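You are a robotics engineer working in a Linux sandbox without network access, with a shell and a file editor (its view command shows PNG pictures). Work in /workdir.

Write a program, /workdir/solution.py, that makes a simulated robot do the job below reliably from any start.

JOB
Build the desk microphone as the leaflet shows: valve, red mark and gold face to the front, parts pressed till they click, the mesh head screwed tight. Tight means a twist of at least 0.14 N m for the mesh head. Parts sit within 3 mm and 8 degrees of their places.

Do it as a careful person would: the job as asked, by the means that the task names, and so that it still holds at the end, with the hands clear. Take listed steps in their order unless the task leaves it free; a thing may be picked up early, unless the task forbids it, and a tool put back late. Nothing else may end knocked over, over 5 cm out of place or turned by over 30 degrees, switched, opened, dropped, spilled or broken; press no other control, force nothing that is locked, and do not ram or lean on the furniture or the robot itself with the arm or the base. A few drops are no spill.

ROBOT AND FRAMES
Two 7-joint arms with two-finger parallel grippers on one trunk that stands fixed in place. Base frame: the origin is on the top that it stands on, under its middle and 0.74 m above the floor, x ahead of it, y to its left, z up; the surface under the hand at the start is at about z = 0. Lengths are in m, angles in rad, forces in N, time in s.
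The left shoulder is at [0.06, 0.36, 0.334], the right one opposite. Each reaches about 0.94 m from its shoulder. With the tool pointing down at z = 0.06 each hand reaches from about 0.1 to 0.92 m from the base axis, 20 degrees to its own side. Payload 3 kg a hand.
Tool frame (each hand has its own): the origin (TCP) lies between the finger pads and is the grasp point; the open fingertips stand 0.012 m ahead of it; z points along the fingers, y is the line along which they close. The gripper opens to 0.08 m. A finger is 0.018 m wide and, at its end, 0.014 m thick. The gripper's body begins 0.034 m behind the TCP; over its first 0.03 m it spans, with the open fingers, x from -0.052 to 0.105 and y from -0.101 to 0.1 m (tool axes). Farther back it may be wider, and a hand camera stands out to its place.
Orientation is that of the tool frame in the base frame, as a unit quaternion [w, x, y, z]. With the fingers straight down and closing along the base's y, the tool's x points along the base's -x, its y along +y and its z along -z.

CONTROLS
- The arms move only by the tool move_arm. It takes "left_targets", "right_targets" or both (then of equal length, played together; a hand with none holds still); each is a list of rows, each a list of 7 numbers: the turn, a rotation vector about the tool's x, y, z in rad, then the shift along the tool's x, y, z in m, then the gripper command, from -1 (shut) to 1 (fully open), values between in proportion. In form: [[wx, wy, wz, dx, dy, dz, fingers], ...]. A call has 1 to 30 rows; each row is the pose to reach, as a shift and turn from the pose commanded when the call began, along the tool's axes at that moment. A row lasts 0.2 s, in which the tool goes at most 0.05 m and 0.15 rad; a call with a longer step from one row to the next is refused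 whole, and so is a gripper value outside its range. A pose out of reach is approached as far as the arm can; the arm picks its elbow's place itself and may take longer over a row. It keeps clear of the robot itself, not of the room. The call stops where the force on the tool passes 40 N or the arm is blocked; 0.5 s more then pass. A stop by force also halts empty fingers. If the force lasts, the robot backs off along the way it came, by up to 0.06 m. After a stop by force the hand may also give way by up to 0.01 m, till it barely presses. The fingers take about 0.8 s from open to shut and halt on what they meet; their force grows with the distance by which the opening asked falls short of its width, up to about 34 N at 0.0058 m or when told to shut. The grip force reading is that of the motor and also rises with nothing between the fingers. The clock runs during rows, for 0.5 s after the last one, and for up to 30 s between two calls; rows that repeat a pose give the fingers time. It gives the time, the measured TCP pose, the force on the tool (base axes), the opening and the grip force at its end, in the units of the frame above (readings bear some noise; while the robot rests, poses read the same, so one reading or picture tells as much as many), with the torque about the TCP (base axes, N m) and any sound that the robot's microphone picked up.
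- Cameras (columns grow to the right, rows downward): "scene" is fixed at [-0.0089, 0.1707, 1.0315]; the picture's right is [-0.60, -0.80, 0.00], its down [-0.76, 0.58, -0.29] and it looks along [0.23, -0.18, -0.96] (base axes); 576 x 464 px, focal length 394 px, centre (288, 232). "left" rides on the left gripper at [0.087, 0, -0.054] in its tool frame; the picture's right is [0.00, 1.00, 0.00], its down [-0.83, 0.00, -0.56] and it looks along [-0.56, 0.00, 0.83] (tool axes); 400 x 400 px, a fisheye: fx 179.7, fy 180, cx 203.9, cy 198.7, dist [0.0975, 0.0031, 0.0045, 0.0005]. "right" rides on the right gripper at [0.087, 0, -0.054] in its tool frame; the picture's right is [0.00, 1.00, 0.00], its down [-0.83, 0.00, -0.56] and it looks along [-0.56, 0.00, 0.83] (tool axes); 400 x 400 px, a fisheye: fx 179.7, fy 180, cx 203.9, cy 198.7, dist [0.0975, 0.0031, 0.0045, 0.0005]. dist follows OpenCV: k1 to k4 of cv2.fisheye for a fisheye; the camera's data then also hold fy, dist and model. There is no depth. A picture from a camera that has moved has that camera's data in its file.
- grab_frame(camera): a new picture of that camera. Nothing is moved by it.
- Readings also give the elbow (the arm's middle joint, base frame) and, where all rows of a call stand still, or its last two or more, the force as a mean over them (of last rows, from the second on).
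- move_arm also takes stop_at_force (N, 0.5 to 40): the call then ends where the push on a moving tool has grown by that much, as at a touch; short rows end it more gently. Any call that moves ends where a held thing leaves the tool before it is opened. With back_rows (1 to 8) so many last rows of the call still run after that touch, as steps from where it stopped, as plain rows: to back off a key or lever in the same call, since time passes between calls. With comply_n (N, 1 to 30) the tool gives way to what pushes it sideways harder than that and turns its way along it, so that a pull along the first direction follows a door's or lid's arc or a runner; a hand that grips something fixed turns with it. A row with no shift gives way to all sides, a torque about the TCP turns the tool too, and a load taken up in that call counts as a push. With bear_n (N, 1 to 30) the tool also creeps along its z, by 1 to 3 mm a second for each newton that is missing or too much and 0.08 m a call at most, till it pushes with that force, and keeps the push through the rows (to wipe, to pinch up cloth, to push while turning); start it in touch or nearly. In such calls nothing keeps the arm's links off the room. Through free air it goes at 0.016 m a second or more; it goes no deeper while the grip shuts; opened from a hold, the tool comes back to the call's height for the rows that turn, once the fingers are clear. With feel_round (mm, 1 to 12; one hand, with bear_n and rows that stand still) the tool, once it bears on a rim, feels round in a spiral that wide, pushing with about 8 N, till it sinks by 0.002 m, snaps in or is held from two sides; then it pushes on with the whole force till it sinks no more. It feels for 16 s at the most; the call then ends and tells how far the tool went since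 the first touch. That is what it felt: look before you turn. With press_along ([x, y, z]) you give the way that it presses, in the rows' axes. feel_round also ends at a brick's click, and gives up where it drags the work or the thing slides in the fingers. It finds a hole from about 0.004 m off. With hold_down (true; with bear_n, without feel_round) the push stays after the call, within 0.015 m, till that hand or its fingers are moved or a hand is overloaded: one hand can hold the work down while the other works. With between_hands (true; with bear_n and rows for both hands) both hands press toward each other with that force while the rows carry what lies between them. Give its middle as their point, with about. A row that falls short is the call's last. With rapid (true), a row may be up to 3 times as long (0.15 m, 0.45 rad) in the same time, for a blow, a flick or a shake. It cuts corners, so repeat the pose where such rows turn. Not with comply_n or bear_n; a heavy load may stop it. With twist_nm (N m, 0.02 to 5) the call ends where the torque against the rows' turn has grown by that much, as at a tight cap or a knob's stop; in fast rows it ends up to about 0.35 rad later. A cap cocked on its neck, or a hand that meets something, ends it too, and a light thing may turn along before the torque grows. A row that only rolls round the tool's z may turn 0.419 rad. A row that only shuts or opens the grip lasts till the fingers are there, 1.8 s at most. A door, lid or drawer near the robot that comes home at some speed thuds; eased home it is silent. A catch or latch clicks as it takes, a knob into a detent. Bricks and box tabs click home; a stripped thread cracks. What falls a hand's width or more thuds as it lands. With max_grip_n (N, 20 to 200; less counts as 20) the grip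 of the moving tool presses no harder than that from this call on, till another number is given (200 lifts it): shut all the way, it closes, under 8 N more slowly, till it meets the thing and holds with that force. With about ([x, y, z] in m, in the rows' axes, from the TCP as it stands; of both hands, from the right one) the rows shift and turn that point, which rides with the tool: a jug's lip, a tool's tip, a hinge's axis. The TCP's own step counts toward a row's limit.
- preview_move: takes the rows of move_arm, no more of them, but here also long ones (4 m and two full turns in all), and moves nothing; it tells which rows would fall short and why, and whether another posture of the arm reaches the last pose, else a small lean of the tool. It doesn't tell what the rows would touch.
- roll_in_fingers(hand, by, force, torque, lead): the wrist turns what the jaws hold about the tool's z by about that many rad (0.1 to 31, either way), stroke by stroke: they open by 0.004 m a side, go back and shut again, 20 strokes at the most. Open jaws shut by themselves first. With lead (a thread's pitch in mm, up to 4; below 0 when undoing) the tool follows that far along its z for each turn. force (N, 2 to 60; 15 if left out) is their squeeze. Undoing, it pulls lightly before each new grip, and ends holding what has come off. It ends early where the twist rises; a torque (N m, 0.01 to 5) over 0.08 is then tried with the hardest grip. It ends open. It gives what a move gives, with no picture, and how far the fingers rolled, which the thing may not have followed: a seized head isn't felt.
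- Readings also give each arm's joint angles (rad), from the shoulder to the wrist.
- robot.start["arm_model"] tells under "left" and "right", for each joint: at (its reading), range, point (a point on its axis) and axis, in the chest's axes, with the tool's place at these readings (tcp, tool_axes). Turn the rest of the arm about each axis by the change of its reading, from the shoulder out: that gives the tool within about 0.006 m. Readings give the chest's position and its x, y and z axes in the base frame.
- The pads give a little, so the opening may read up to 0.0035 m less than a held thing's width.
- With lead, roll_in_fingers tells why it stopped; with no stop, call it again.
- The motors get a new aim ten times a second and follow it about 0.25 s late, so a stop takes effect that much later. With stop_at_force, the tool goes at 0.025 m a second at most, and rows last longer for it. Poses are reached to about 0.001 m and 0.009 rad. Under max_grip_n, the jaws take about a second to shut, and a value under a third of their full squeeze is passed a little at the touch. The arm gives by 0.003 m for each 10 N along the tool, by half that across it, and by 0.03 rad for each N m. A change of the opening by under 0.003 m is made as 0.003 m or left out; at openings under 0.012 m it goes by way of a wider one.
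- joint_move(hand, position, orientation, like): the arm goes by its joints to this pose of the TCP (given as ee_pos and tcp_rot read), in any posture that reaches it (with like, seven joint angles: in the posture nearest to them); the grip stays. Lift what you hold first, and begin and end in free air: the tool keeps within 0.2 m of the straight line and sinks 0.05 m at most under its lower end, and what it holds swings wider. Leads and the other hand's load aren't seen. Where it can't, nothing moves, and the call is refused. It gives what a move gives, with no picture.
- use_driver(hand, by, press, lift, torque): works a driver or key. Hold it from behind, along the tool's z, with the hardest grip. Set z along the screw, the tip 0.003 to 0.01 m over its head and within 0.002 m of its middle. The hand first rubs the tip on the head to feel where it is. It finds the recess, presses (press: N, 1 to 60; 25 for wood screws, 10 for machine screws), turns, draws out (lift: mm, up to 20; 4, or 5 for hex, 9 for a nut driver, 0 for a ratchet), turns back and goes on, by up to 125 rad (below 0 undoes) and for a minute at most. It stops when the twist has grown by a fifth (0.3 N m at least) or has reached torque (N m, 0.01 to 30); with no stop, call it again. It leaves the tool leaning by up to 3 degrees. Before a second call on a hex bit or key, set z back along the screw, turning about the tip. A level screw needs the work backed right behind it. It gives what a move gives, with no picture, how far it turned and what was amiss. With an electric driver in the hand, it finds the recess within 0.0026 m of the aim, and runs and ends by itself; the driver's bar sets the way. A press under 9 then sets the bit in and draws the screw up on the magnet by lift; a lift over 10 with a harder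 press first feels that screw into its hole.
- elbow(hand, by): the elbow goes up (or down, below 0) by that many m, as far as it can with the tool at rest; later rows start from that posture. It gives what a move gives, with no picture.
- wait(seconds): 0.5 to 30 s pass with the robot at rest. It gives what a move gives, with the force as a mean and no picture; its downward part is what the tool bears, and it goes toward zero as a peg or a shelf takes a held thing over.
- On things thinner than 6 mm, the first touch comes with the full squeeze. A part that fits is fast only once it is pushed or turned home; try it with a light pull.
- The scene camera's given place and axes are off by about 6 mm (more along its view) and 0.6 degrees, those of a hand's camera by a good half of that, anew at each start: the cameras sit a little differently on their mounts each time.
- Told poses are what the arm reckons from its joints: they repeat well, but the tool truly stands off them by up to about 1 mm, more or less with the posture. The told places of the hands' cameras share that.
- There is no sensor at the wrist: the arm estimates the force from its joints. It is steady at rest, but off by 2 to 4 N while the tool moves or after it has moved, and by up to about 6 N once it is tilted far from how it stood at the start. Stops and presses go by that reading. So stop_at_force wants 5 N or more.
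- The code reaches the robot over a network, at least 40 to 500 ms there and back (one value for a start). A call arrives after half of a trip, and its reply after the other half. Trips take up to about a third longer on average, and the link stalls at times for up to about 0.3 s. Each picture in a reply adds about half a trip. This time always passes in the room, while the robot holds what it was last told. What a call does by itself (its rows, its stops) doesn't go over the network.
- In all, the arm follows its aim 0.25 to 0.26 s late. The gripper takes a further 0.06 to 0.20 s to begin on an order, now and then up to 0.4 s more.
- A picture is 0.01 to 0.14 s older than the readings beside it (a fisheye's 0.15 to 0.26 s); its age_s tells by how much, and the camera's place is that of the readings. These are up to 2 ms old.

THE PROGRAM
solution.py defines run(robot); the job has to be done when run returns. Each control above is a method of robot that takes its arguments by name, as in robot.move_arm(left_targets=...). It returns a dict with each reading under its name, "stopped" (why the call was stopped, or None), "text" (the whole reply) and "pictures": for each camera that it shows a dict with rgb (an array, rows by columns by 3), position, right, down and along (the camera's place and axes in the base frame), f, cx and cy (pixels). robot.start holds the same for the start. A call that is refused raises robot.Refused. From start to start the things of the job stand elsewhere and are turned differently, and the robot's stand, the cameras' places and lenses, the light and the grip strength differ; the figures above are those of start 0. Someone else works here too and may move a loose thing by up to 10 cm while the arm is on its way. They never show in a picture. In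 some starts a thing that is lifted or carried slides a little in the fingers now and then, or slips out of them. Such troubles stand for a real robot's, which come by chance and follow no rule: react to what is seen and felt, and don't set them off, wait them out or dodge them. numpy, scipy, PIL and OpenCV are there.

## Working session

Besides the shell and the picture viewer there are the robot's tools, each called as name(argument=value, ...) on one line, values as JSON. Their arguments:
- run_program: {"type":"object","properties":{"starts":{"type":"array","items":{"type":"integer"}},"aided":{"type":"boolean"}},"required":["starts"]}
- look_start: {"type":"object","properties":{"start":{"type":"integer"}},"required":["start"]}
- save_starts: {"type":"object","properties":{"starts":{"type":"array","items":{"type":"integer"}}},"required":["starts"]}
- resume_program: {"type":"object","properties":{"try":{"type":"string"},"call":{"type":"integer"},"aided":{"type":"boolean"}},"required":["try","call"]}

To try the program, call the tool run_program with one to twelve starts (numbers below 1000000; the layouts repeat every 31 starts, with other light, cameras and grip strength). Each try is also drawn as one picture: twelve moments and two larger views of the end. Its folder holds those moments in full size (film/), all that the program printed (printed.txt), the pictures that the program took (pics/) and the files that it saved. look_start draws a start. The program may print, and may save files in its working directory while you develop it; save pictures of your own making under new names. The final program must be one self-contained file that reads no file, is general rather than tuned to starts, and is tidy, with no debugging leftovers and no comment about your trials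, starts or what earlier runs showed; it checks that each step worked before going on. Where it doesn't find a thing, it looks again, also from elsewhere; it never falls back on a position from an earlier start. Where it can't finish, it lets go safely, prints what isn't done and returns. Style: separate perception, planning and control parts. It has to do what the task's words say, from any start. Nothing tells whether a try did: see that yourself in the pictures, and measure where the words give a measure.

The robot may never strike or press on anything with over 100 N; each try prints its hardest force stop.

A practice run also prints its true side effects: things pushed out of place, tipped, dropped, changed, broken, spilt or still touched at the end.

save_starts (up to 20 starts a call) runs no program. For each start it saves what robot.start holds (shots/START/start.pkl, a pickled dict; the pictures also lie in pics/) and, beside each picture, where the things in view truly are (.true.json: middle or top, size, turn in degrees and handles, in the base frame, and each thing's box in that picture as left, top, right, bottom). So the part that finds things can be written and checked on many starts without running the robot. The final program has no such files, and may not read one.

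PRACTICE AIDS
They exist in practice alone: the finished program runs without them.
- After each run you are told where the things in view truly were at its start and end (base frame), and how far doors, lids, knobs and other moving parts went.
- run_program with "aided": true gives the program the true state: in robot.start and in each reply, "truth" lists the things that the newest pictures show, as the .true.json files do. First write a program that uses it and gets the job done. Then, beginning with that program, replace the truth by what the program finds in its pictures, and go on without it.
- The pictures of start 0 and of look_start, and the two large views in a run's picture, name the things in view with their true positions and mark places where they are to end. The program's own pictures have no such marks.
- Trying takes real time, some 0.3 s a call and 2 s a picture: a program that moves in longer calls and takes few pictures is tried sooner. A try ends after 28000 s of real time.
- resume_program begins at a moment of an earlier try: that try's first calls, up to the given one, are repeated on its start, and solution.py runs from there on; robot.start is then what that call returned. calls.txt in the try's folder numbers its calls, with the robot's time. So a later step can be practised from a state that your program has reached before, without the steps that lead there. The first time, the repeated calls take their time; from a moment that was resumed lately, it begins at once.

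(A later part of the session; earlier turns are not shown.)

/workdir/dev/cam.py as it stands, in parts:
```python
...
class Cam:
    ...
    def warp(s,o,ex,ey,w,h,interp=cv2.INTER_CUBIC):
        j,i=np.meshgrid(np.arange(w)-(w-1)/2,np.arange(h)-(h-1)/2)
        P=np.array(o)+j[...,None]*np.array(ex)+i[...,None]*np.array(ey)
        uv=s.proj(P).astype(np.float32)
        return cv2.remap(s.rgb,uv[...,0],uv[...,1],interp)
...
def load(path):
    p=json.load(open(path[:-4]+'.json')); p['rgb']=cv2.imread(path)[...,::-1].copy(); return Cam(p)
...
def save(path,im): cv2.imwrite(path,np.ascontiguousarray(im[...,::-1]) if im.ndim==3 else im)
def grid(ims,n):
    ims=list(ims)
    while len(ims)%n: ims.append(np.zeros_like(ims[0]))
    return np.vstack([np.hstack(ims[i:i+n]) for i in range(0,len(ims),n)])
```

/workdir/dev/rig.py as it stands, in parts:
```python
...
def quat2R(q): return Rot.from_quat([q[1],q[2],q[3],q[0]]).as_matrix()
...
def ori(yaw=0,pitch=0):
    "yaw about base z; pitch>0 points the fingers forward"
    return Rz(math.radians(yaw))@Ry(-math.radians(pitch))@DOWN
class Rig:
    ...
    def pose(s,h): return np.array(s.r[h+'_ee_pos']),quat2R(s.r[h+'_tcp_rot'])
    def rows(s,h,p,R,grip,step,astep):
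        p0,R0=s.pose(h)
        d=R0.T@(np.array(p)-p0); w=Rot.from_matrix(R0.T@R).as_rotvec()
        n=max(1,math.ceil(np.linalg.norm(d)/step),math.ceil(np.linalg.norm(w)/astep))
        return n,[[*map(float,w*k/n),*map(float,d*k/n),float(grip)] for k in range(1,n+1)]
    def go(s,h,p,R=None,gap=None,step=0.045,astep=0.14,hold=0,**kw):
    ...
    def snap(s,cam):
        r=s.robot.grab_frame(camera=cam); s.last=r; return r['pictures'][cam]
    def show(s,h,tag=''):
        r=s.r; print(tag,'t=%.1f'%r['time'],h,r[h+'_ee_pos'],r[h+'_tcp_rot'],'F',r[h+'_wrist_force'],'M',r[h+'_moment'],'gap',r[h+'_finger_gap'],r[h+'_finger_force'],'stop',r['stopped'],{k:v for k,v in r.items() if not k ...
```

View /workdir/dev/m.png

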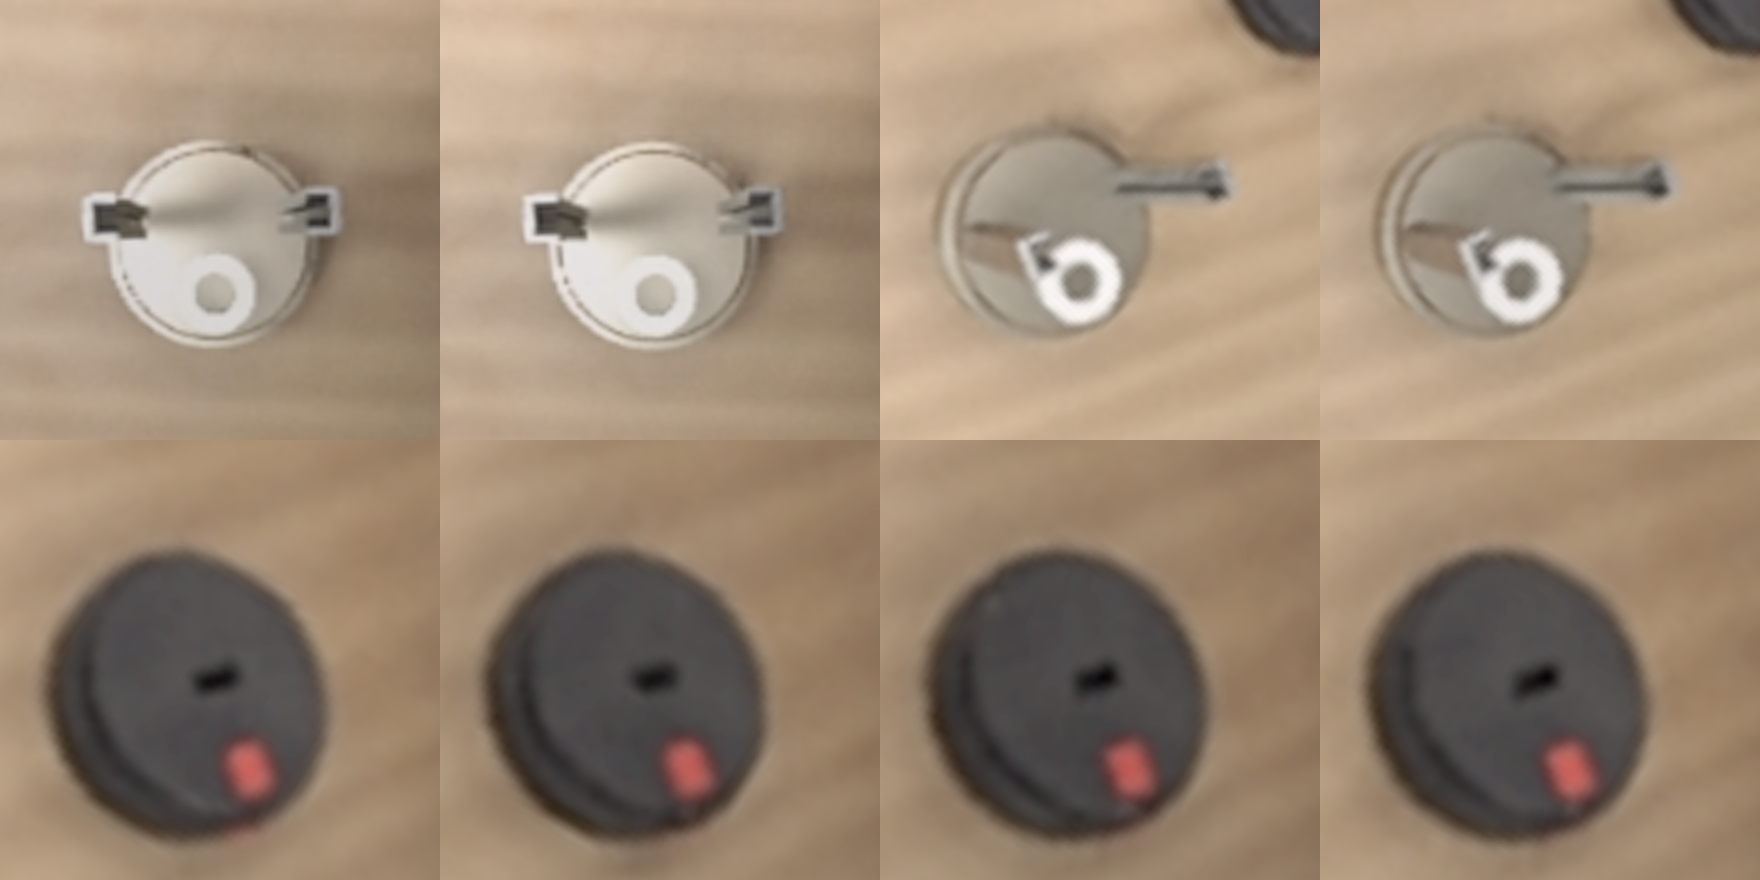

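View /workdir/dev/m2.png

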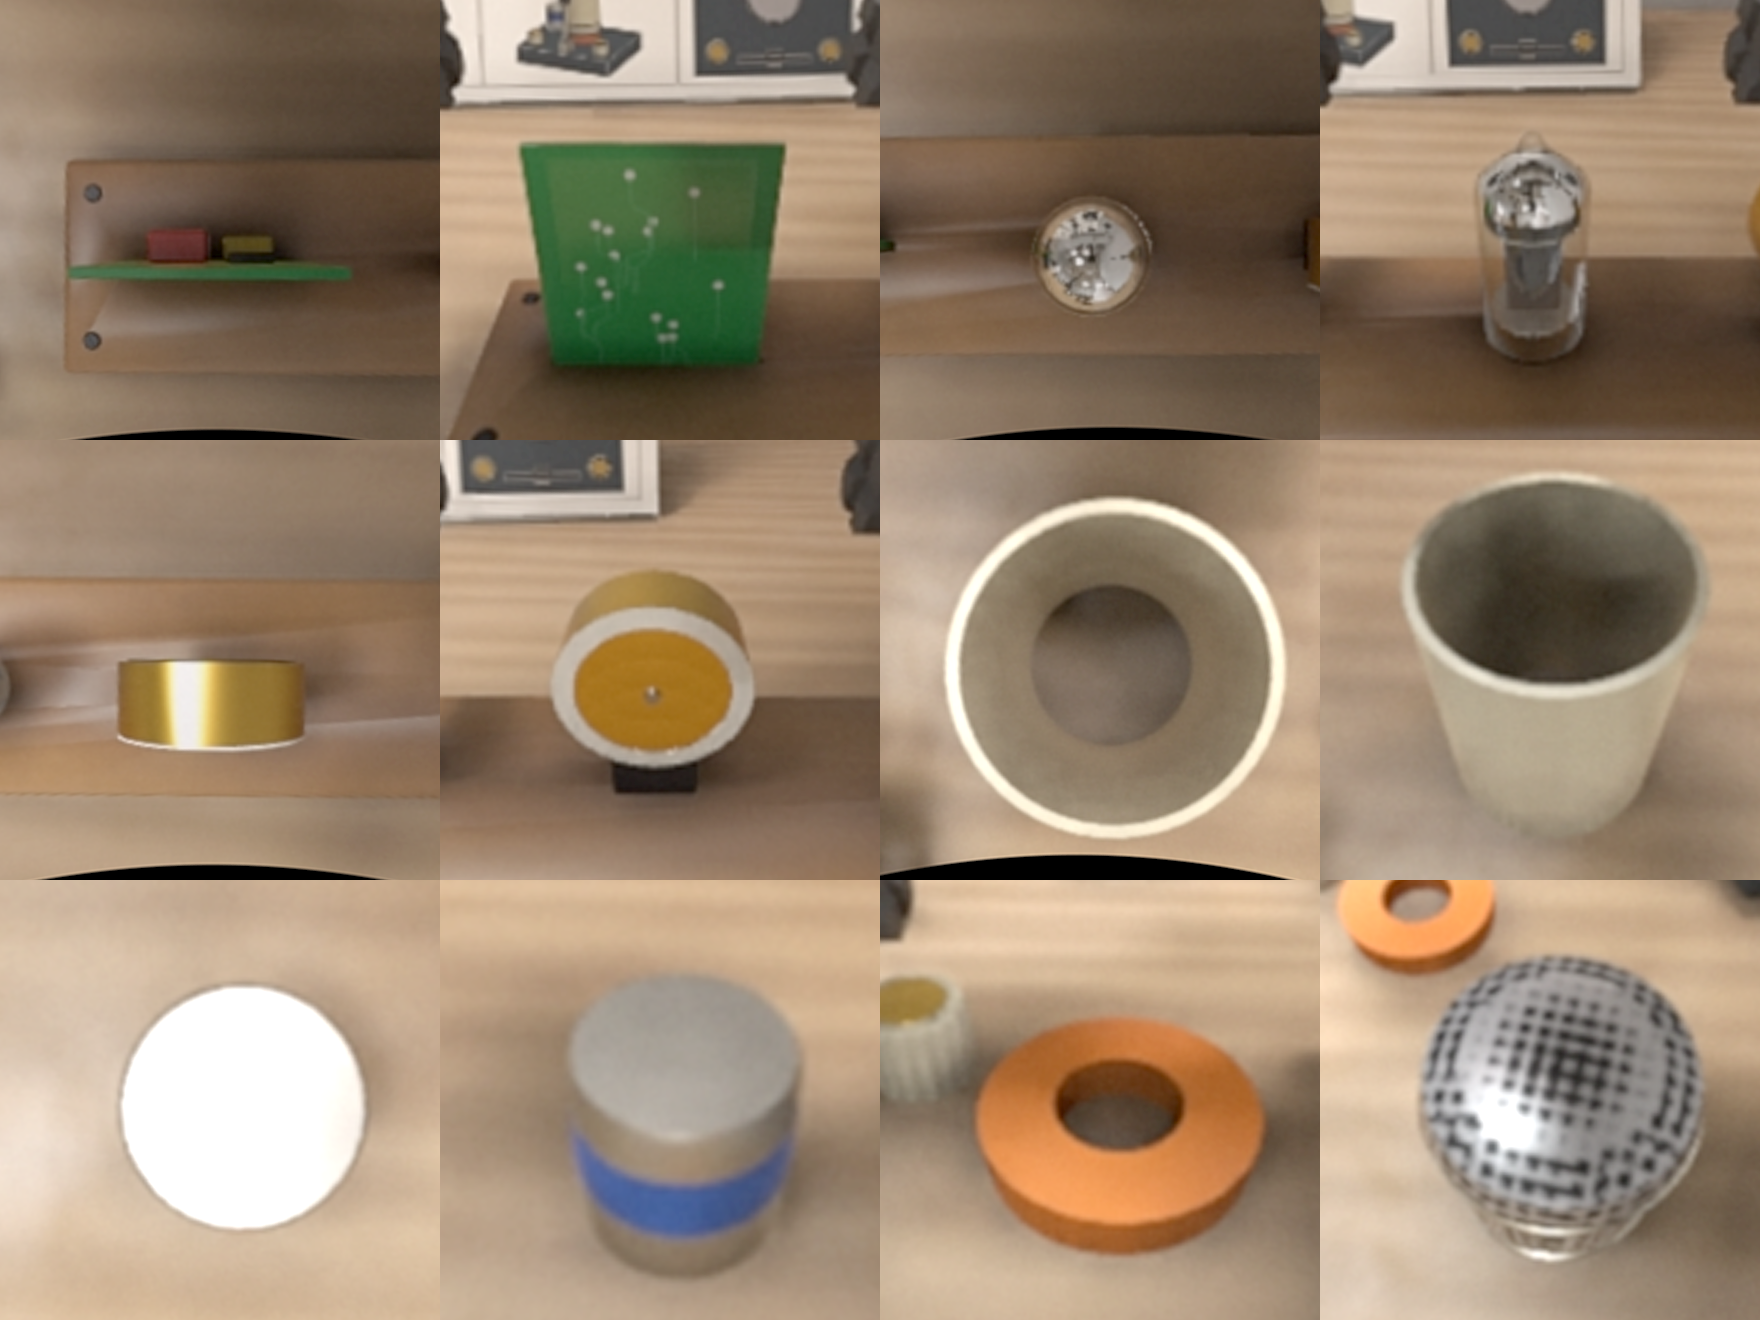

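```bash
cd /workdir; cut -c1-330 runs/004_start3/printed.txt | sed -n 1,40p; cd dev; python3 -c "
from cam import *
S=pickle.load(open('../runs/004_start3/shots.pkl','rb'))
from rig import *
for s in S[:3]+S[-3:]:
    p,R=s['pose']; c=Cam(s['pic']); print(s['hand'],R.T@(c.pos-p), (c.R@R).round(4).tolist(), s['pic']['age_s'])
for i in range(4):
    d=pickle.load(open(f'../shots/{i}/start.pkl','rb'))
    for h in ('left','right'):
        c=Cam(d['pictures'][h]); R=quat2R(d[h+'_tcp_rot']); print(i,h,(R.T@(c.pos-d[h+'_ee_pos'])).round(4), (c.R@R).round(4).tolist())
"
```

```text
foot t=8.6 right [0.3945, -0.0497, 0.0817] [0.0, -0.001, 1.0, 0.004] F [1.7, -2.4, 0.6] M [0.29, 0.17, -0.09] gap 0.0801 0.0 stop None {}
foot t=10.8 right [0.307, -0.0513, 0.0708] [0.0, 0.0, 1.0, 0.0] F [2.1, -2.6, 0.7] M [0.41, 0.13, -0.09] gap 0.0801 0.0 stop None {}
foot t=15.4 right [0.3545, -0.0034, 0.0804] [0.0, -0.383, 0.924, 0.0] F [0.8, -3.3, -2.0] M [0.42, 0.06, -0.06] gap 0.0801 0.0 stop None {}
foot t=17.6 right [0.3068, -0.0509, 0.0705] [0.001, -0.383, 0.924, 0.0] F [1.0, -1.1, 0.2] M [0.14, 0.14, -0.12] gap 0.0801 0.0 stop None {}
foot t=22.4 right [0.3073, 0.0159, 0.08] [-0.001, -0.706, 0.708, 0.0] F [1.5, -3.1, -1.4] M [0.31, 0.12, -0.07] gap 0.0801 0.1 stop None {}
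foot t=24.6 right [0.3066, -0.0513, 0.0715] [-0.001, -0.706, 0.708, 0.0] F [4.7, -2.2, -0.4] M [0.34, 0.5, -0.07] gap 0.0801 0.1 stop None {}
foot t=31.4 right [0.3542, -0.0988, 0.0799] [-0.003, 0.383, 0.924, -0.001] F [2.7, -0.1, 0.1] M [-0.03, 0.27, -0.15] gap 0.0801 0.1 stop None {}
foot t=33.6 right [0.3066, -0.0508, 0.071] [0.001, 0.383, 0.924, 0.001] F [4.0, -2.2, 1.0] M [0.2, 0.34, -0.21] gap 0.0801 0.1 stop None {}
foot t=38.3 right [0.308, -0.1182, 0.081] [0.002, 0.704, 0.71, 0.001] F [2.1, -0.9, -0.1] M [0.13, 0.17, -0.08] gap 0.0801 0.1 stop None {}
foot t=40.5 right [0.3068, -0.0507, 0.071] [-0.001, 0.707, 0.707, -0.003] F [2.0, -2.6, -0.1] M [0.24, 0.17, -0.03] gap 0.0801 0.1 stop None {}
foot t=46.4 right [0.2987, -0.0505, 0.0832] [0.216, 0.001, 0.976, 0.0] F [0.5, -1.1, -2.3] M [0.08, 0.05, 0.17] gap 0.0801 0.1 stop None {}
foot t=48.4 right [0.3383, -0.0518, 0.0825] [0.215, 0.001, 0.977, 0.0] F [0.1, -1.8, -2.1] M [0.07, -0.12, 0.17] gap 0.0801 0.2 stop None {}
frame t=52.5 right [0.1903, -0.1409, 0.1528] [-0.002, 0.0, 1.0, -0.004] F [2.7, -1.5, -0.7] M [0.14, 0.32, 0.03] gap 0.0801 0.1 stop None {}
frame t=54.1 right [0.1891, -0.1402, 0.151] [-0.002, 0.0, 1.0, -0.004] F [2.1, -2.2, -1.5] M [0.32, 0.22, 0.03] gap 0.0801 0.0 stop None {}
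frame t=58.4 right [0.1819, -0.1515, 0.2052] [0.0, 0.501, 0.866, -0.003] F [0.8, -2.3, -1.0] M [0.27, 0.04, -0.1] gap 0.0801 0.0 stop None {}
frame t=60.0 right [0.1822, -0.1513, 0.203] [0.0, 0.501, 0.866, -0.003] F [0.8, -2.0, -0.2] M [0.28, 0.06, -0.09] gap 0.0801 0.1 stop None {}
plate t=62.7 right [0.1866, -0.156, 0.2026] [-0.003, 0.463, 0.886, -0.006] F [0.5, -1.2, 0.7] M [0.21, -0.07, -0.21] gap 0.0801 0.1 stop None {}
plate t=64.2 right [0.1874, -0.1563, 0.2003] [-0.002, 0.456, 0.89, -0.007] F [1.0, -1.9, 0.1] M [0.16, -0.06, -0.25] gap 0.0801 0.0 stop None {}
plate t=66.9 right [0.192, -0.1607, 0.2002] [-0.004, 0.46, 0.888, -0.013] F [0.8, -1.0, -0.2] M [0.16, 0.1, -0.14] gap 0.0801 0.1 stop None {}
plate t=68.5 right [0.1921, -0.1608, 0.1992] [-0.004, 0.46, 0.888, -0.013] F [1.0, -1.7, -0.8] M [0.22, 0.2, -0.11] gap 0.0801 0.1 stop None {}
board t=73.7 right [0.4069, -0.2106, 0.0805] [0.002, 0.002, 1.0, -0.001] F [2.4, -2.2, -0.8] M [0.29, 0.17, -0.01] gap 0.0801 0.2 stop None {}
board t=76.1 right [0.3453, -0.2103, 0.0734] [0.172, -0.002, 0.985, -0.001] F [0.3, -2.4, -1.6] M [0.26, -0.12, 0.09] gap 0.0801 0.2 stop None {}
valve t=80.5 right [0.4021, -0.2741, 0.0762] [-0.001, -0.002, 1.0, 0.0] F [0.8, -1.4, -0.9] M [0.17, 0.05, -0.06] gap 0.0801 0.0 stop None {}
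valve t=82.8 right [0.3402, -0.2749, 0.0708] [0.173, -0.001, 0.985, -0.002] F [2.5, -2.2, -3.2] M [0.25, 0.04, 0.11] gap 0.0801 0.1 stop None {}
capsule t=89.1 right [0.4029, -0.3304, 0.0769] [0.001, 0.001, 1.0, 0.0] F [0.3, -0.5, -1.1] M [0.16, 0.02, -0.05] gap 0.0801 0.1 stop None {}
capsule t=92.7 right [0.3403, -0.3283, 0.0725] [0.163, -0.011, 0.987, 0.004] F [11.1, -2.4, -3.0] M [0.3, 0.86, 0.83] gap 0.0801 0.1 stop None {}
screen t=97.5 right [0.3307, -0.3246, 0.1219] [0.134, 0.004, 0.991, -0.006] F [-0.4, -1.7, -1.2] M [0.13, -0.09, 0.03] gap 0.0801 0.0 stop None {}
sleeve t=103.0 left [0.3943, 0.3069, 0.0907] [0.0, 0.003, 1.0, 0.0] F [-0.2, 1.4, 1.9] M [-0.12, 0.05, -0.09] gap 0.0801 0.1 stop None {}
sleeve t=108.1 left [0.3332, 0.3081, 0.1003] [0.086, -0.002, 0.996, 0.001] F [1.0, -1.2, 2.1] M [0.15, 0.06, 0.05] gap 0.0801 0.0 stop None {}
STOP left stopped in row 4 (left hand): the force on the tool passed its limit at 55 N (the readings are from after the stop); the commanded pose is now the measured one
knob t=111.2 left [0.3401, 0.2399, 0.0785] [0.049, 0.001, 0.998, 0.026] F [0.4, -1.0, 2.1] M [0.14, 0.09, -0.01] gap 0.0801 0.1 stop stopped in row 4 (left hand): the force on the tool passed its limit at 55 N (the readings are from after the stop); the commanded pose is now the measured one {'stops so far': '1, the hardest at 5
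knob t=113.6 left [0.2739, 0.1727, 0.0498] [0.088, 0.001, 0.996, -0.005] F [1.1, -1.2, 1.1] M [0.38, 0.08, 0.04] gap 0.0801 0.0 stop None {'stops so far': '1, the hardest at 55 N'}
can t=118.2 left [0.4411, 0.1079, 0.0525] [-0.001, 0.002, 1.0, -0.001] F [-1.0, -0.3, 0.1] M [0.0, -0.19, 0.1] gap 0.0801 0.0 stop None {'stops so far': '1, the hardest at 55 N'}
can t=120.4 left [0.3807, 0.1075, 0.0642] [0.088, 0.001, 0.996, 0.0] F [1.4, -1.5, 0.6] M [0.25, 0.09, 0.08] gap 0.0801 0.1 stop None {'stops so far': '1, the hardest at 55 N'}
ring t=124.7 left [0.3086, 0.1104, 0.0321] [0.0, -0.003, 1.0, 0.004] F [0.1, -1.4, 2.8] M [0.08, -0.09, 0.15] gap 0.0801 0.0 stop None {'stops so far': '1, the hardest at 55 N'}
ring t=126.9 left [0.247, 0.109, 0.042] [0.087, 0.0, 0.996, 0.0] F [1.2, -0.6, -0.9] M [0.32, 0.15, 0.05] gap 0.0801 0.2 stop None {'stops so far': '1, the hardest at 55 N'}
head t=131.2 left [0.2221, 0.0634, 0.0837] [-0.001, 0.001, 1.0, 0.0] F [1.6, 1.6, 0.9] M [-0.26, 0.06, -0.17] gap 0.0801 0.0 stop None {'stops so far': '1, the hardest at 55 N'}
head t=133.2 left [0.1823, 0.0642, 0.084] [-0.001, 0.001, 1.0, 0.0] F [1.0, -1.9, 0.3] M [0.23, 0.01, -0.02] gap 0.0801 0.1 stop None {'stops so far': '1, the hardest at 55 N'}
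right [ 8.68006008e-02 -7.89786574e-07 -5.32024032e-02] [[-0.0009, 1.0, 0.0015], [-0.8265, 0.0001, -0.563], [-0.563, -0.0018, 0.8265]] 0.189
right [ 0.0869  0.     -0.0534] [[-0.0008, 1.0, 0.0009], [-0.8269, -0.0001, -0.5623], [-0.5623, -0.0011, 0.8269]] 0.208
right [ 8.69034477e-02 -2.78999265e-05 -5.32000000e-02] [[-0.0013, 1.0, 0.0006], [-0.8268, -0.0008, -0.5624], [-0.5624, -0.0013, 0.8268]] 0.182
left [ 0.08655619 -0.0013     -0.05453262] [[-0.0004, 1.0, 0.0004], [-0.8271, -0.0001, -0.562], [-0.562, -0.0006, 0.8271]] 0.179
left [ 0.08700685 -0.00127391 -0.05452609] [[0.0001, 1.0, 0.0009], [-0.8269, 0.0006, -0.5624], [-0.5624, -0.0007, 0.8269]] 0.167
left [ 0.08640725 -0.00117271 -0.05462729] [[0.0001, 1.0, 0.0009], [-0.8271, 0.0006, -0.562], [-0.562, -0.0007, 0.8271]] 0.176
0 left [ 0.0855  0.0006 -0.0547] [[-0.0002, 1.0, -0.001], [-0.8269, -0.0007, -0.5624], [-0.5624, 0.0007, 0.8269]]
0 right [ 0.0865 -0.0001 -0.0531] [[0.0009, 1.0, -0.0002], [-0.8268, 0.0006, -0.5626], [-0.5626, 0.0007, 0.8268]]
1 left [ 0.0872 -0.001  -0.0547] [[0.0002, 1.0, -0.0009], [-0.8278, -0.0003, -0.561], [-0.561, 0.0009, 0.8278]]
1 right [ 0.0866  0.     -0.0534] [[-0.0004, 1.0, -0.0007], [-0.8281, -0.0008, -0.5606], [-0.5606, 0.0003, 0.8281]]
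2 left [ 0.0856  0.0001 -0.0544] [[0.0008, 1.0, -0.0012], [-0.8262, -0.0, -0.5634], [-0.5634, 0.0014, 0.8262]]
2 right [ 0.0865 -0.     -0.0528] [[-0.0005, 1.0, -0.001], [-0.8256, -0.001, -0.5642], [-0.5642, 0.0006, 0.8256]]
3 left [ 0.0866 -0.0009 -0.055 ] [[-0.0005, 1.0, 0.0013], [-0.8272, 0.0003, -0.5619], [-0.5619, -0.0014, 0.8272]]
3 right [ 0.087   0.0002 -0.0528] [[-0.0004, 1.0, 0.0022], [-0.8263, 0.0009, -0.5633], [-0.5633, -0.002, 0.8263]]
```

View /workdir/runs/004_start3/film.png

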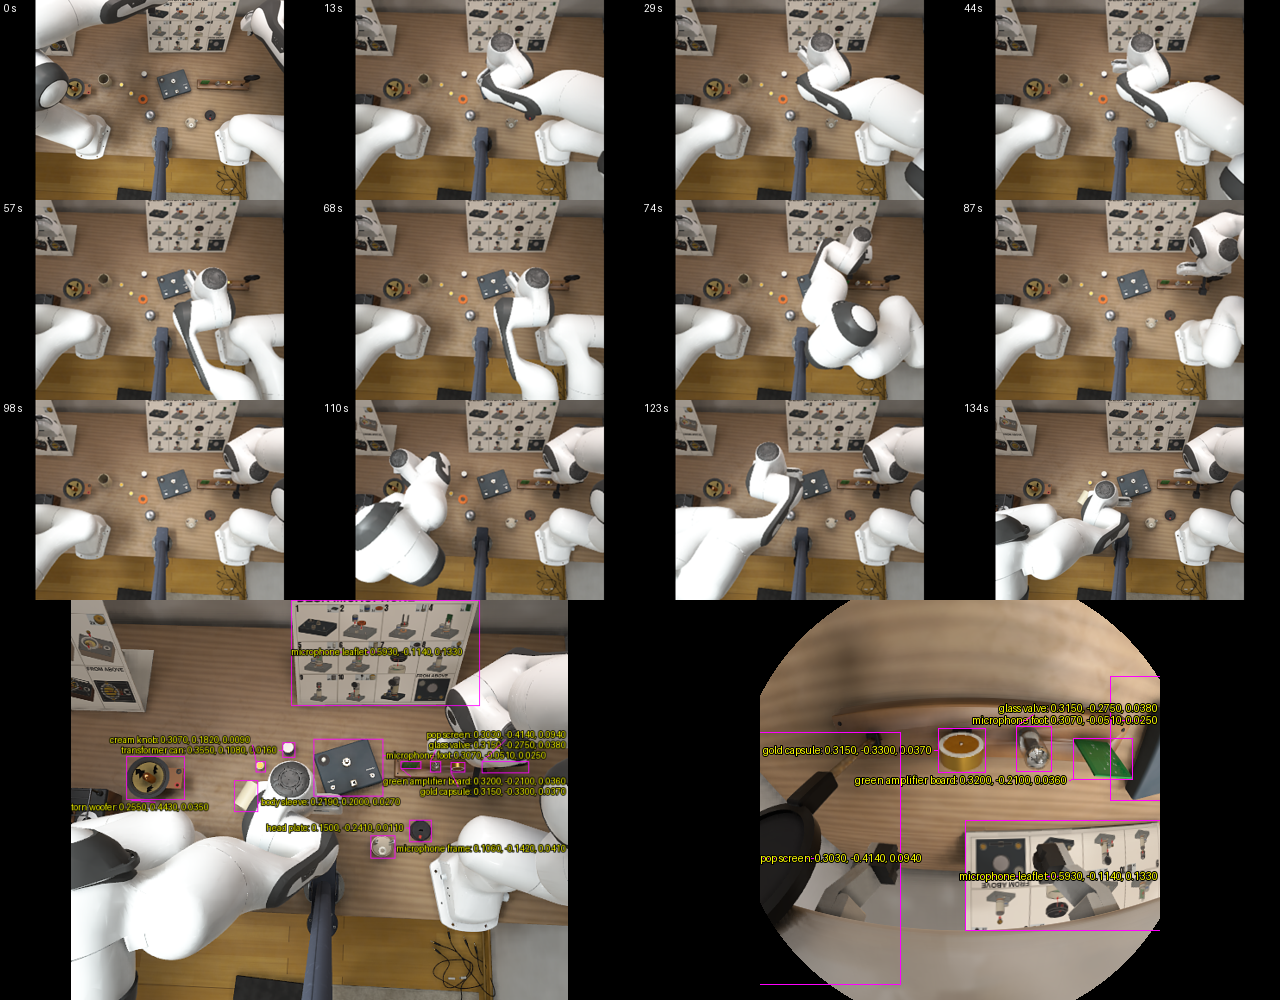

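```bash
cd /workdir; cat > dev/kin.py <<'EOF'
import numpy as np
from scipy.spatial.transform import Rotation as Rot
def rotm(a,t):
    K=np.array([[0,-a[2],a[1]],[a[2],0,-a[0]],[-a[1],a[0],0]]); return np.eye(3)+np.sin(t)*K+(1-np.cos(t))*K@K
class Kin:
    def __init__(s,start,h):
        m=start['arm_model'][h]; c=np.array(start['chest position'])
        s.at=np.array(m['at']); s.range=np.array(m['range']); s.P=np.array(m['point'])+c
        s.A=np.array(m['axis']); s.A/=np.linalg.norm(s.A,axis=1)[:,None]
        s.tcp=np.array(m['tcp'])+c; u,_,vt=np.linalg.svd(np.array(m['tool_axes']).T); s.R=u@vt
    def fk(s,q):
        R=np.eye(3); t=np.zeros(3); P=[];A=[]
        for i in range(7):
            P.append(R@s.P[i]+t); A.append(R@s.A[i])
            Q=rotm(s.A[i],q[i]-s.at[i]); t=t+R@(s.P[i]-Q@s.P[i]); R=R@Q
        return R@s.tcp+t,R@s.R,np.array(P),np.array(A)
    def ik(s,p,R,q,it=60,margin=0.05):
        q=np.array(q,float)
        for _ in range(it):
            x,Q,P,A=s.fk(q); e=np.r_[p-x,0.3*Rot.from_matrix(R@Q.T).as_rotvec()]
            if np.linalg.norm(e)<2e-4: return q
            J=np.vstack([np.cross(A,x-P).T,0.3*A.T])
            free=np.ones(7,bool)
            for k in range(3):
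                Jf=J*free; dq=Jf.T@np.linalg.solve(Jf@Jf.T+1e-4*np.eye(6),e)
                hit=free&(((q<=s.range[:,0]+margin+1e-9)&(dq<0))|((q>=s.range[:,1]-margin-1e-9)&(dq>0)))
                if not hit.any(): break
                free&=~hit
            dq*=min(1,0.4/(np.abs(dq).max()+1e-12))
            q=np.clip(q+dq,s.range[:,0]+margin,s.range[:,1]-margin)
        return None
EOF
cat > solution.py <<'EOF'
import sys, os, pickle
sys.path.insert(0,'/workdir/dev')
import numpy as np, math
from rig import *
CAM=np.array([0.087,0,-0.054])
def run(robot):
    g=Rig(robot)
    def prev(h,pts):
        p0,R0=g.pose(h); rows=[]
        for p,R in pts:
            rows.append([*map(float,Rot.from_matrix(R0.T@R).as_rotvec()),*map(float,R0.T@(np.array(p)-p0)),1.0])
        try:
            r=robot.preview_move(**{h+'_targets':rows}); return r
        except robot.Refused as e: return {'text':'REFUSED '+str(e)}
    g.go('left',[0.35,0.45,0.4],ori(0))
    g.go('right',[0.36,-0.25,0.3],ori(0))
    first=True
    for P in [(0.15,-0.241),(0.108,-0.231),(0.23,-0.19),(0.25,-0.33),(0.191,-0.311),(0.089,-0.082),(0.124,-0.183)]:
        for yaw in (0,):
            r=prev('right',[([*P,0.15],ori(yaw)),([*P,0.015],ori(yaw))])
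            if first: print({k:v for k,v in r.items()}); first=False
            print('right',P,yaw,r['text'])
    g.go('right',[0.4,-0.6,0.4],ori(0))
    g.go('left',[0.33,0.0,0.3],ori(0))
    for P in [(0.15,-0.241),(0.108,-0.231),(0.23,-0.19),(0.25,-0.33),(0.191,-0.311),(0.089,-0.082),(0.124,-0.183)]:
        for yaw in (0,-90,-150):
            r=prev('left',[([0.3,-0.1,0.25],ori(yaw/2)),([*P,0.2],ori(yaw)),([*P,0.015],ori(yaw))])
            print('left',P,yaw,r['text'])
    # pictures of the left gripper
    shots=[]
    g.go('left',[0.33,0.08,0.25],ori(0))
    g.go('right',[0.33,-0.35,0.3],ori(0))
    g.go('right',[0.33,-0.3,0.3],ori(90))
    R=ori(90,56)
    g.go('right',np.array([0.33,-0.17,0.29])-R@CAM,R,hold=2); g.show('right')
    for yaw,gap in ((0,0.08),(90,0.08),(90,0.02),(-90,0.054)):
        g.go('left',[0.33,0.08,0.25],ori(yaw),gap=gap,hold=5); g.show('left')
        shots.append(dict(pic=g.snap('right'),pose=g.pose('left'),gap=gap))
    pickle.dump(shots,open('shots.pkl','wb'))
EOF
```

```text
(no output)
```

run_program(starts=[3])

```text
start 3: the program ran to its end; ended at 44 s after 44 calls; force stops 1, the hardest at 42 N; side effects: none; picture: runs/005_start3/film.png
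truly, at the start (base frame, m): microphone foot middle [0.307, -0.051, 0.025], turned -70.0 degrees; damper ring middle [0.222, 0.109, 0.005], turned -87.0 degrees; green amplifier board middle [0.32, -0.21, 0.036], turned -90.0 degrees; body sleeve middle [0.307, 0.308, 0.035], turned -79.0 degrees; transformer can middle [0.355, 0.108, 0.016], turned -69.0 degrees; microphone frame middle [0.106, -0.142, 0.041], turned -89.0 degrees; glass valve middle [0.315, -0.275, 0.038], turned -90.0 degrees; head plate middle [0.15, -0.241, 0.011], turned -99.0 degrees; gold capsule middle [0.315, -0.33, 0.037], turned -90.0 degrees; mesh head middle [0.135, 0.064, 0.032], turned -103.0 degrees; cream knob middle [0.249, 0.172, 0.009], turned -57.0 degrees; cream knob middle [0.295, 0.227, 0.009], turned -84.0 degrees; pop screen middle [0.315, -0.405, 0.091], turned -90.0 degrees; microphone leaflet middle [0.593, -0.114, 0.133], turned -88.0 degrees
truly, at the end (base frame, m): microphone foot middle [0.307, -0.051, 0.025], turned -70.0 degrees; damper ring middle [0.222, 0.109, 0.005], turned -87.0 degrees; green amplifier board middle [0.32, -0.21, 0.036], turned -90.0 degrees; body sleeve middle [0.307, 0.308, 0.035], turned -79.0 degrees; transformer can middle [0.355, 0.108, 0.016], turned -69.0 degrees; microphone frame middle [0.106, -0.142, 0.041], turned -89.0 degrees; glass valve middle [0.315, -0.275, 0.038], turned -90.0 degrees; head plate middle [0.15, -0.241, 0.011], turned -99.0 degrees; gold capsule middle [0.315, -0.33, 0.037], turned -90.0 degrees; mesh head middle [0.135, 0.064, 0.032], turned -103.0 degrees; cream knob middle [0.249, 0.172, 0.009], turned -57.0 degrees; cream knob middle [0.295, 0.227, 0.009], turned -84.0 degrees; pop screen middle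 [0.315, -0.405, 0.091], turned -90.0 degrees; microphone leaflet middle [0.593, -0.114, 0.133], turned -88.0 degrees; torn woofer middle [0.255, 0.443, 0.035], turned -90.0 degrees
meet the other arm; short by 0.094 m and 0.297 rad; no clear posture reaches the last pose from here)
left (0.191, -0.311) -150 left hand would fall short: row 2, 3 (row 2: the arm would meet the other arm; short by 0.018 m and 0.105 rad; no clear posture reaches the last pose from here; it does with the tool turned by [-0.506, 0.14, 0.0] rad about the base axes)
left (0.089, -0.082) 0 left hand would fall short: row 3 (row 3: the arm would meet the robot's body; short by 0.15 m and 0.0 rad; another posture of the arm reaches the last pose)
left (0.089, -0.082) -90 left hand would fall short: row 3 (row 3: the arm would meet the robot's body; short by 0.15 m and 0.0 rad; another posture of the arm reaches the last pose)
left (0.089, -0.082) -150 left hand would fall short: row 3 (row 3: the arm would meet the robot's body; short by 0.043 m and 0.0 rad; no clear posture reaches the last pose from here; it does with the tool turned by [0.227, 0.122, 0.0] rad about the base axes)
left (0.124, -0.183) 0 left hand would fall short: row 2, 3 (row 2: the arm would meet the other arm; short by 0.018 m and 0.0 rad; no clear posture reaches the last pose from here; it does with the tool turned by [-0.262, 0.0, 0.0] rad about the base axes)
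left (0.124, -0.183) -90 left hand would fall short: row 2, 3 (row 2: the arm would meet the other arm; short by 0.006 m and 0.017 rad; another posture of the arm reaches the last pose)
left (0.124, -0.183) -150 left hand would fall short: row 2, 3 (row 2: the arm would meet the other arm; short by 0.008 m and 0.052 rad; another posture of the arm reaches the last pose)
 t=31.5 right [0.3299, -0.0769, 0.3312] [0.333, -0.624, 0.624, 0.331] F [1.4, -1.2, 0.3] M [-0.43, 0.11, 0.08] gap 0.0801 0.0 stop None {'stops so far': '1, the hardest at 42 N'}
 t=33.6 left [0.3301, 0.08, 0.2492] [0.0, 0.004, 1.0, 0.0] F [1.3, -0.7, 0.4] M [0.26, 0.1, 0.14] gap 0.0801 0.0 stop None {'stops so far': '1, the hardest at 42 N'}
 t=38.4 left [0.3297, 0.0803, 0.2499] [0.001, 0.708, -0.706, 0.001] F [0.3, -0.8, 0.9] M [0.2, 0.11, 0.07] gap 0.0801 0.0 stop None {'stops so far': '1, the hardest at 42 N'}
 t=41.0 left [0.3298, 0.0803, 0.2499] [0.001, 0.708, -0.706, 0.001] F [-0.8, 0.2, 1.4] M [0.01, -0.37, -0.12] gap 0.0206 0.1 stop None {'stops so far': '1, the hardest at 42 N'}
 t=43.4 left [0.3306, 0.0795, 0.2506] [-0.001, 0.866, -0.501, 0.002] F [-0.9, -0.7, 1.9] M [0.05, -0.12, 0.07] gap 0.0546 0.1 stop None {'stops so far': '1, the hardest at 42 N'}
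```

```bash
cd /workdir; cut -c1-260 runs/005_start3/printed.txt | sed -n 1,26p; cd dev; python3 -c "
from cam import *
from rig import *
S=pickle.load(open('../runs/005_start3/shots.pkl','rb'))
out=[]
for k,s in enumerate(S):
    c=Cam(s['pic']); p,R=s['pose']
    ax=R[:,0] if k==0 else R[:,1]
    if k==3: out.append(cv2.resize(c.rgb,(560,560))); continue
    im=c.warp(p-R[:,2]*0.09,ax*0.0005,R[:,2]*0.0005,560,560).copy()
    for i in range(-14,15,2):
        x=int(279.5+i*20); cv2.line(im,(x,0),(x,559),(255,255,0) if i else (255,0,0),1) if i%4==0 else None
        y=int(279.5+180+i*20-160); cv2.line(im,(0,y),(559,y),(255,255,0) if i!=8 else (255,0,0),1) if i%4==0 else None
    out.append(im)
save('m.png',grid(out[:3],3))
"
```

```text
{'stopped': None, 'text': 'right hand would fall short: row 1, 2 (row 1: joint 2, 4 at its end (1 is at the shoulder); short by 0.136 m and 0.0 rad; no clear posture reaches the last pose from here; it does with the tool turned by [-0.367, 0.367, 0.0] rad abou
right (0.15, -0.241) 0 right hand would fall short: row 1, 2 (row 1: joint 2, 4 at its end (1 is at the shoulder); short by 0.136 m and 0.0 rad; no clear posture reaches the last pose from here; it does with the tool turned by [-0.367, 0.367, 0.0] rad about th
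right (0.108, -0.231) 0 right hand would fall short: row 1, 2 (row 1: joint 2, 4 at its end (1 is at the shoulder); short by 0.169 m and 0.0 rad; no clear posture reaches the last pose from here)
right (0.23, -0.19) 0 right hand would fall short: row 1, 2 (row 1: joint 2, 4 at its end (1 is at the shoulder); short by 0.037 m and 0.0 rad; another posture of the arm reaches the last pose)
right (0.25, -0.33) 0 right hand would fall short: row 1, 2 (row 1: the arm would meet the robot's body; short by 0.085 m and 0.0 rad; no clear posture reaches the last pose from here; it does with the tool turned by [0.0, 0.262, 0.0] rad about the base axes)
right (0.191, -0.311) 0 right hand would fall short: row 1, 2 (row 1: joint 2, 4 at its end (1 is at the shoulder); short by 0.119 m and 0.0 rad; no clear posture reaches the last pose from here)
right (0.089, -0.082) 0 right hand would fall short: row 2 (row 2: the arm would meet the robot's body; short by 0.134 m and 0.0 rad; another posture of the arm reaches the last pose)
right (0.124, -0.183) 0 right hand would fall short: row 1, 2 (row 1: joint 2, 4 at its end (1 is at the shoulder); short by 0.145 m and 0.0 rad; no clear posture reaches the last pose from here; it does with the tool turned by [-0.262, 0.0, 0.0] rad about the
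STOP right stopped in row 9 (right hand): the force on the tool passed its limit at 42 N (the readings are from after the stop); the commanded pose is now the measured one
left (0.15, -0.241) 0 left hand would fall short: row 2, 3 (row 2: the arm would meet the other arm; short by 0.026 m and 0.0 rad; no clear posture reaches the last pose from here; it does with the tool turned by [-0.367, 0.367, 0.0] rad about the base axes)
left (0.15, -0.241) -90 left hand would fall short: row 2, 3 (row 2: the arm would meet the other arm; short by 0.074 m and 0.279 rad; no clear posture reaches the last pose from here; it does with the tool turned by [-0.262, 0.0, 0.0] rad about the base axes)
left (0.15, -0.241) -150 left hand would fall short: row 2, 3 (row 2: the arm would meet the other arm; short by 0.026 m and 0.157 rad; no clear posture reaches the last pose from here; it does with the tool turned by [-0.244, 0.07, 0.0] rad about the base axe
left (0.108, -0.231) 0 left hand would fall short: row 2, 3 (row 2: the arm would meet the other arm; short by 0.055 m and 0.0 rad; no clear posture reaches the last pose from here)
left (0.108, -0.231) -90 left hand would fall short: row 2, 3 (row 2: the arm would meet the other arm; short by 0.094 m and 0.314 rad; no clear posture reaches the last pose from here; it does with the tool turned by [-0.524, 0.0, 0.0] rad about the base axes
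left (0.108, -0.231) -150 left hand would fall short: row 2, 3 (row 2: the arm would meet the other arm; short by 0.055 m and 0.297 rad; no clear posture reaches the last pose from here; it does with the tool turned by [-0.506, 0.14, 0.0] rad about the base ax
left (0.23, -0.19) 0 every row is in reach
left (0.23, -0.19) -90 every row is in reach
left (0.23, -0.19) -150 every row is in reach
left (0.25, -0.33) 0 left hand would fall short: row 3 (row 3: the arm would meet the other arm; short by 0.184 m and 0.0 rad; no clear posture reaches the last pose from here; it does with the tool turned by [0.0, 0.262, 0.0] rad about the base axes)
left (0.25, -0.33) -90 left hand would fall short: row 3 (row 3: the arm would meet the robot's body; short by 0.101 m and 0.0 rad; no clear posture reaches the last pose from here; it does with the tool turned by [0.0, 0.262, 0.0] rad about the base axes)
left (0.25, -0.33) -150 every row is in reach
left (0.191, -0.311) 0 left hand would fall short: row 2, 3 (row 2: the arm would meet the other arm; short by 0.023 m and 0.0 rad; no clear posture reaches the last pose from here)
left (0.191, -0.311) -90 left hand would fall short: row 2, 3 (row 2: the arm would meet the other arm; short by 0.094 m and 0.297 rad; no clear posture reaches the last pose from here)
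left (0.191, -0.311) -150 left hand would fall short: row 2, 3 (row 2: the arm would meet the other arm; short by 0.018 m and 0.105 rad; no clear posture reaches the last pose from here; it does with the tool turned by [-0.506, 0.14, 0.0] rad about the base ax
left (0.089, -0.082) 0 left hand would fall short: row 3 (row 3: the arm would meet the robot's body; short by 0.15 m and 0.0 rad; another posture of the arm reaches the last pose)
left (0.089, -0.082) -90 left hand would fall short: row 3 (row 3: the arm would meet the robot's body; short by 0.15 m and 0.0 rad; another posture of the arm reaches the last pose)
```

View /workdir/dev/m.png

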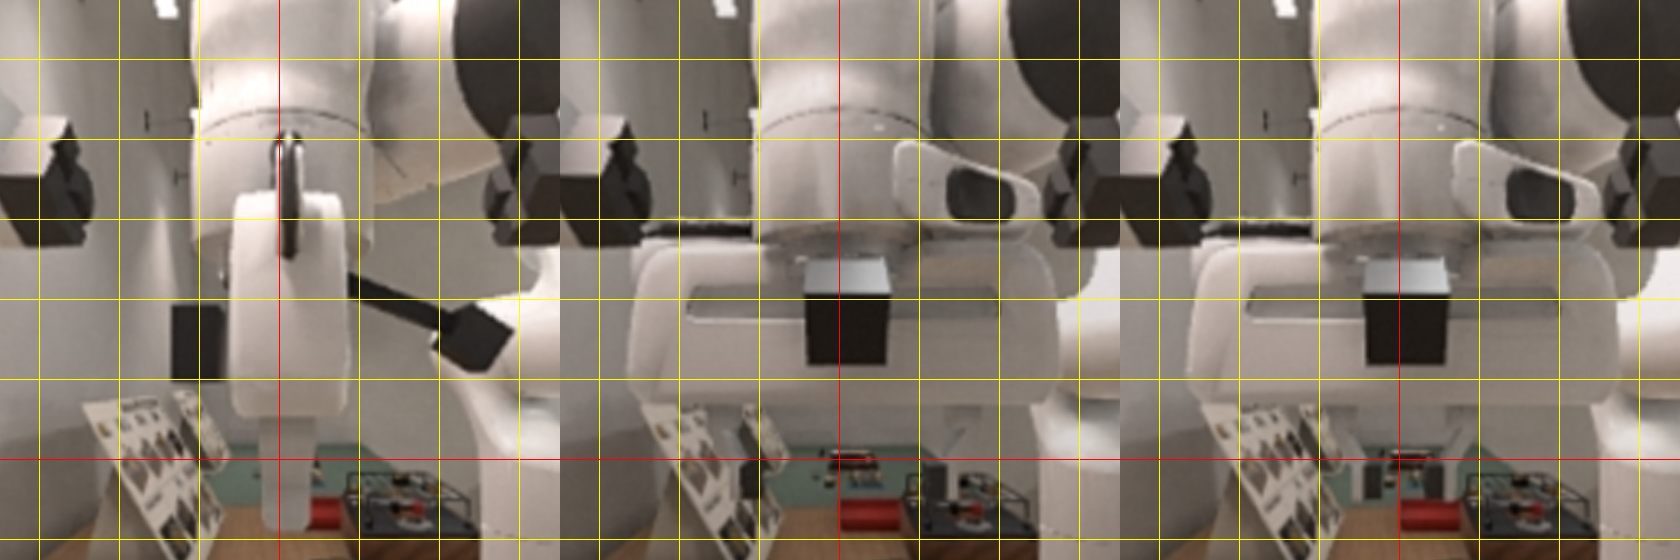

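```bash
cd /workdir/dev; python3 -c "
from cam import *
out=[]
for k in (3,8,15,17):
    c=load(f'../shots/{k}/pics/000_scene.png')
    s=0.002; W,H=850,550
    im=c.warp([0.3,0,0],[0,-s,0],[-s,0,0],W,H).copy()
    for y in np.arange(-0.8,0.81,0.2):
        u=int((W-1)/2-y/s); cv2.line(im,(u,0),(u,H),(0,255,255),1); cv2.putText(im,'%.1f'%y,(u,12),0,0.45,(255,255,0),1)
    for x in np.arange(-0.2,0.81,0.2):
        v=int((H-1)/2-(x-0.3)/s); cv2.line(im,(0,v),(W,v),(0,255,255),1); cv2.putText(im,'%.1f'%x,(0,v),0,0.45,(255,255,0),1)
    out.append(im)
save('m.png',grid(out,2))
"
```

```text
(no output)
```

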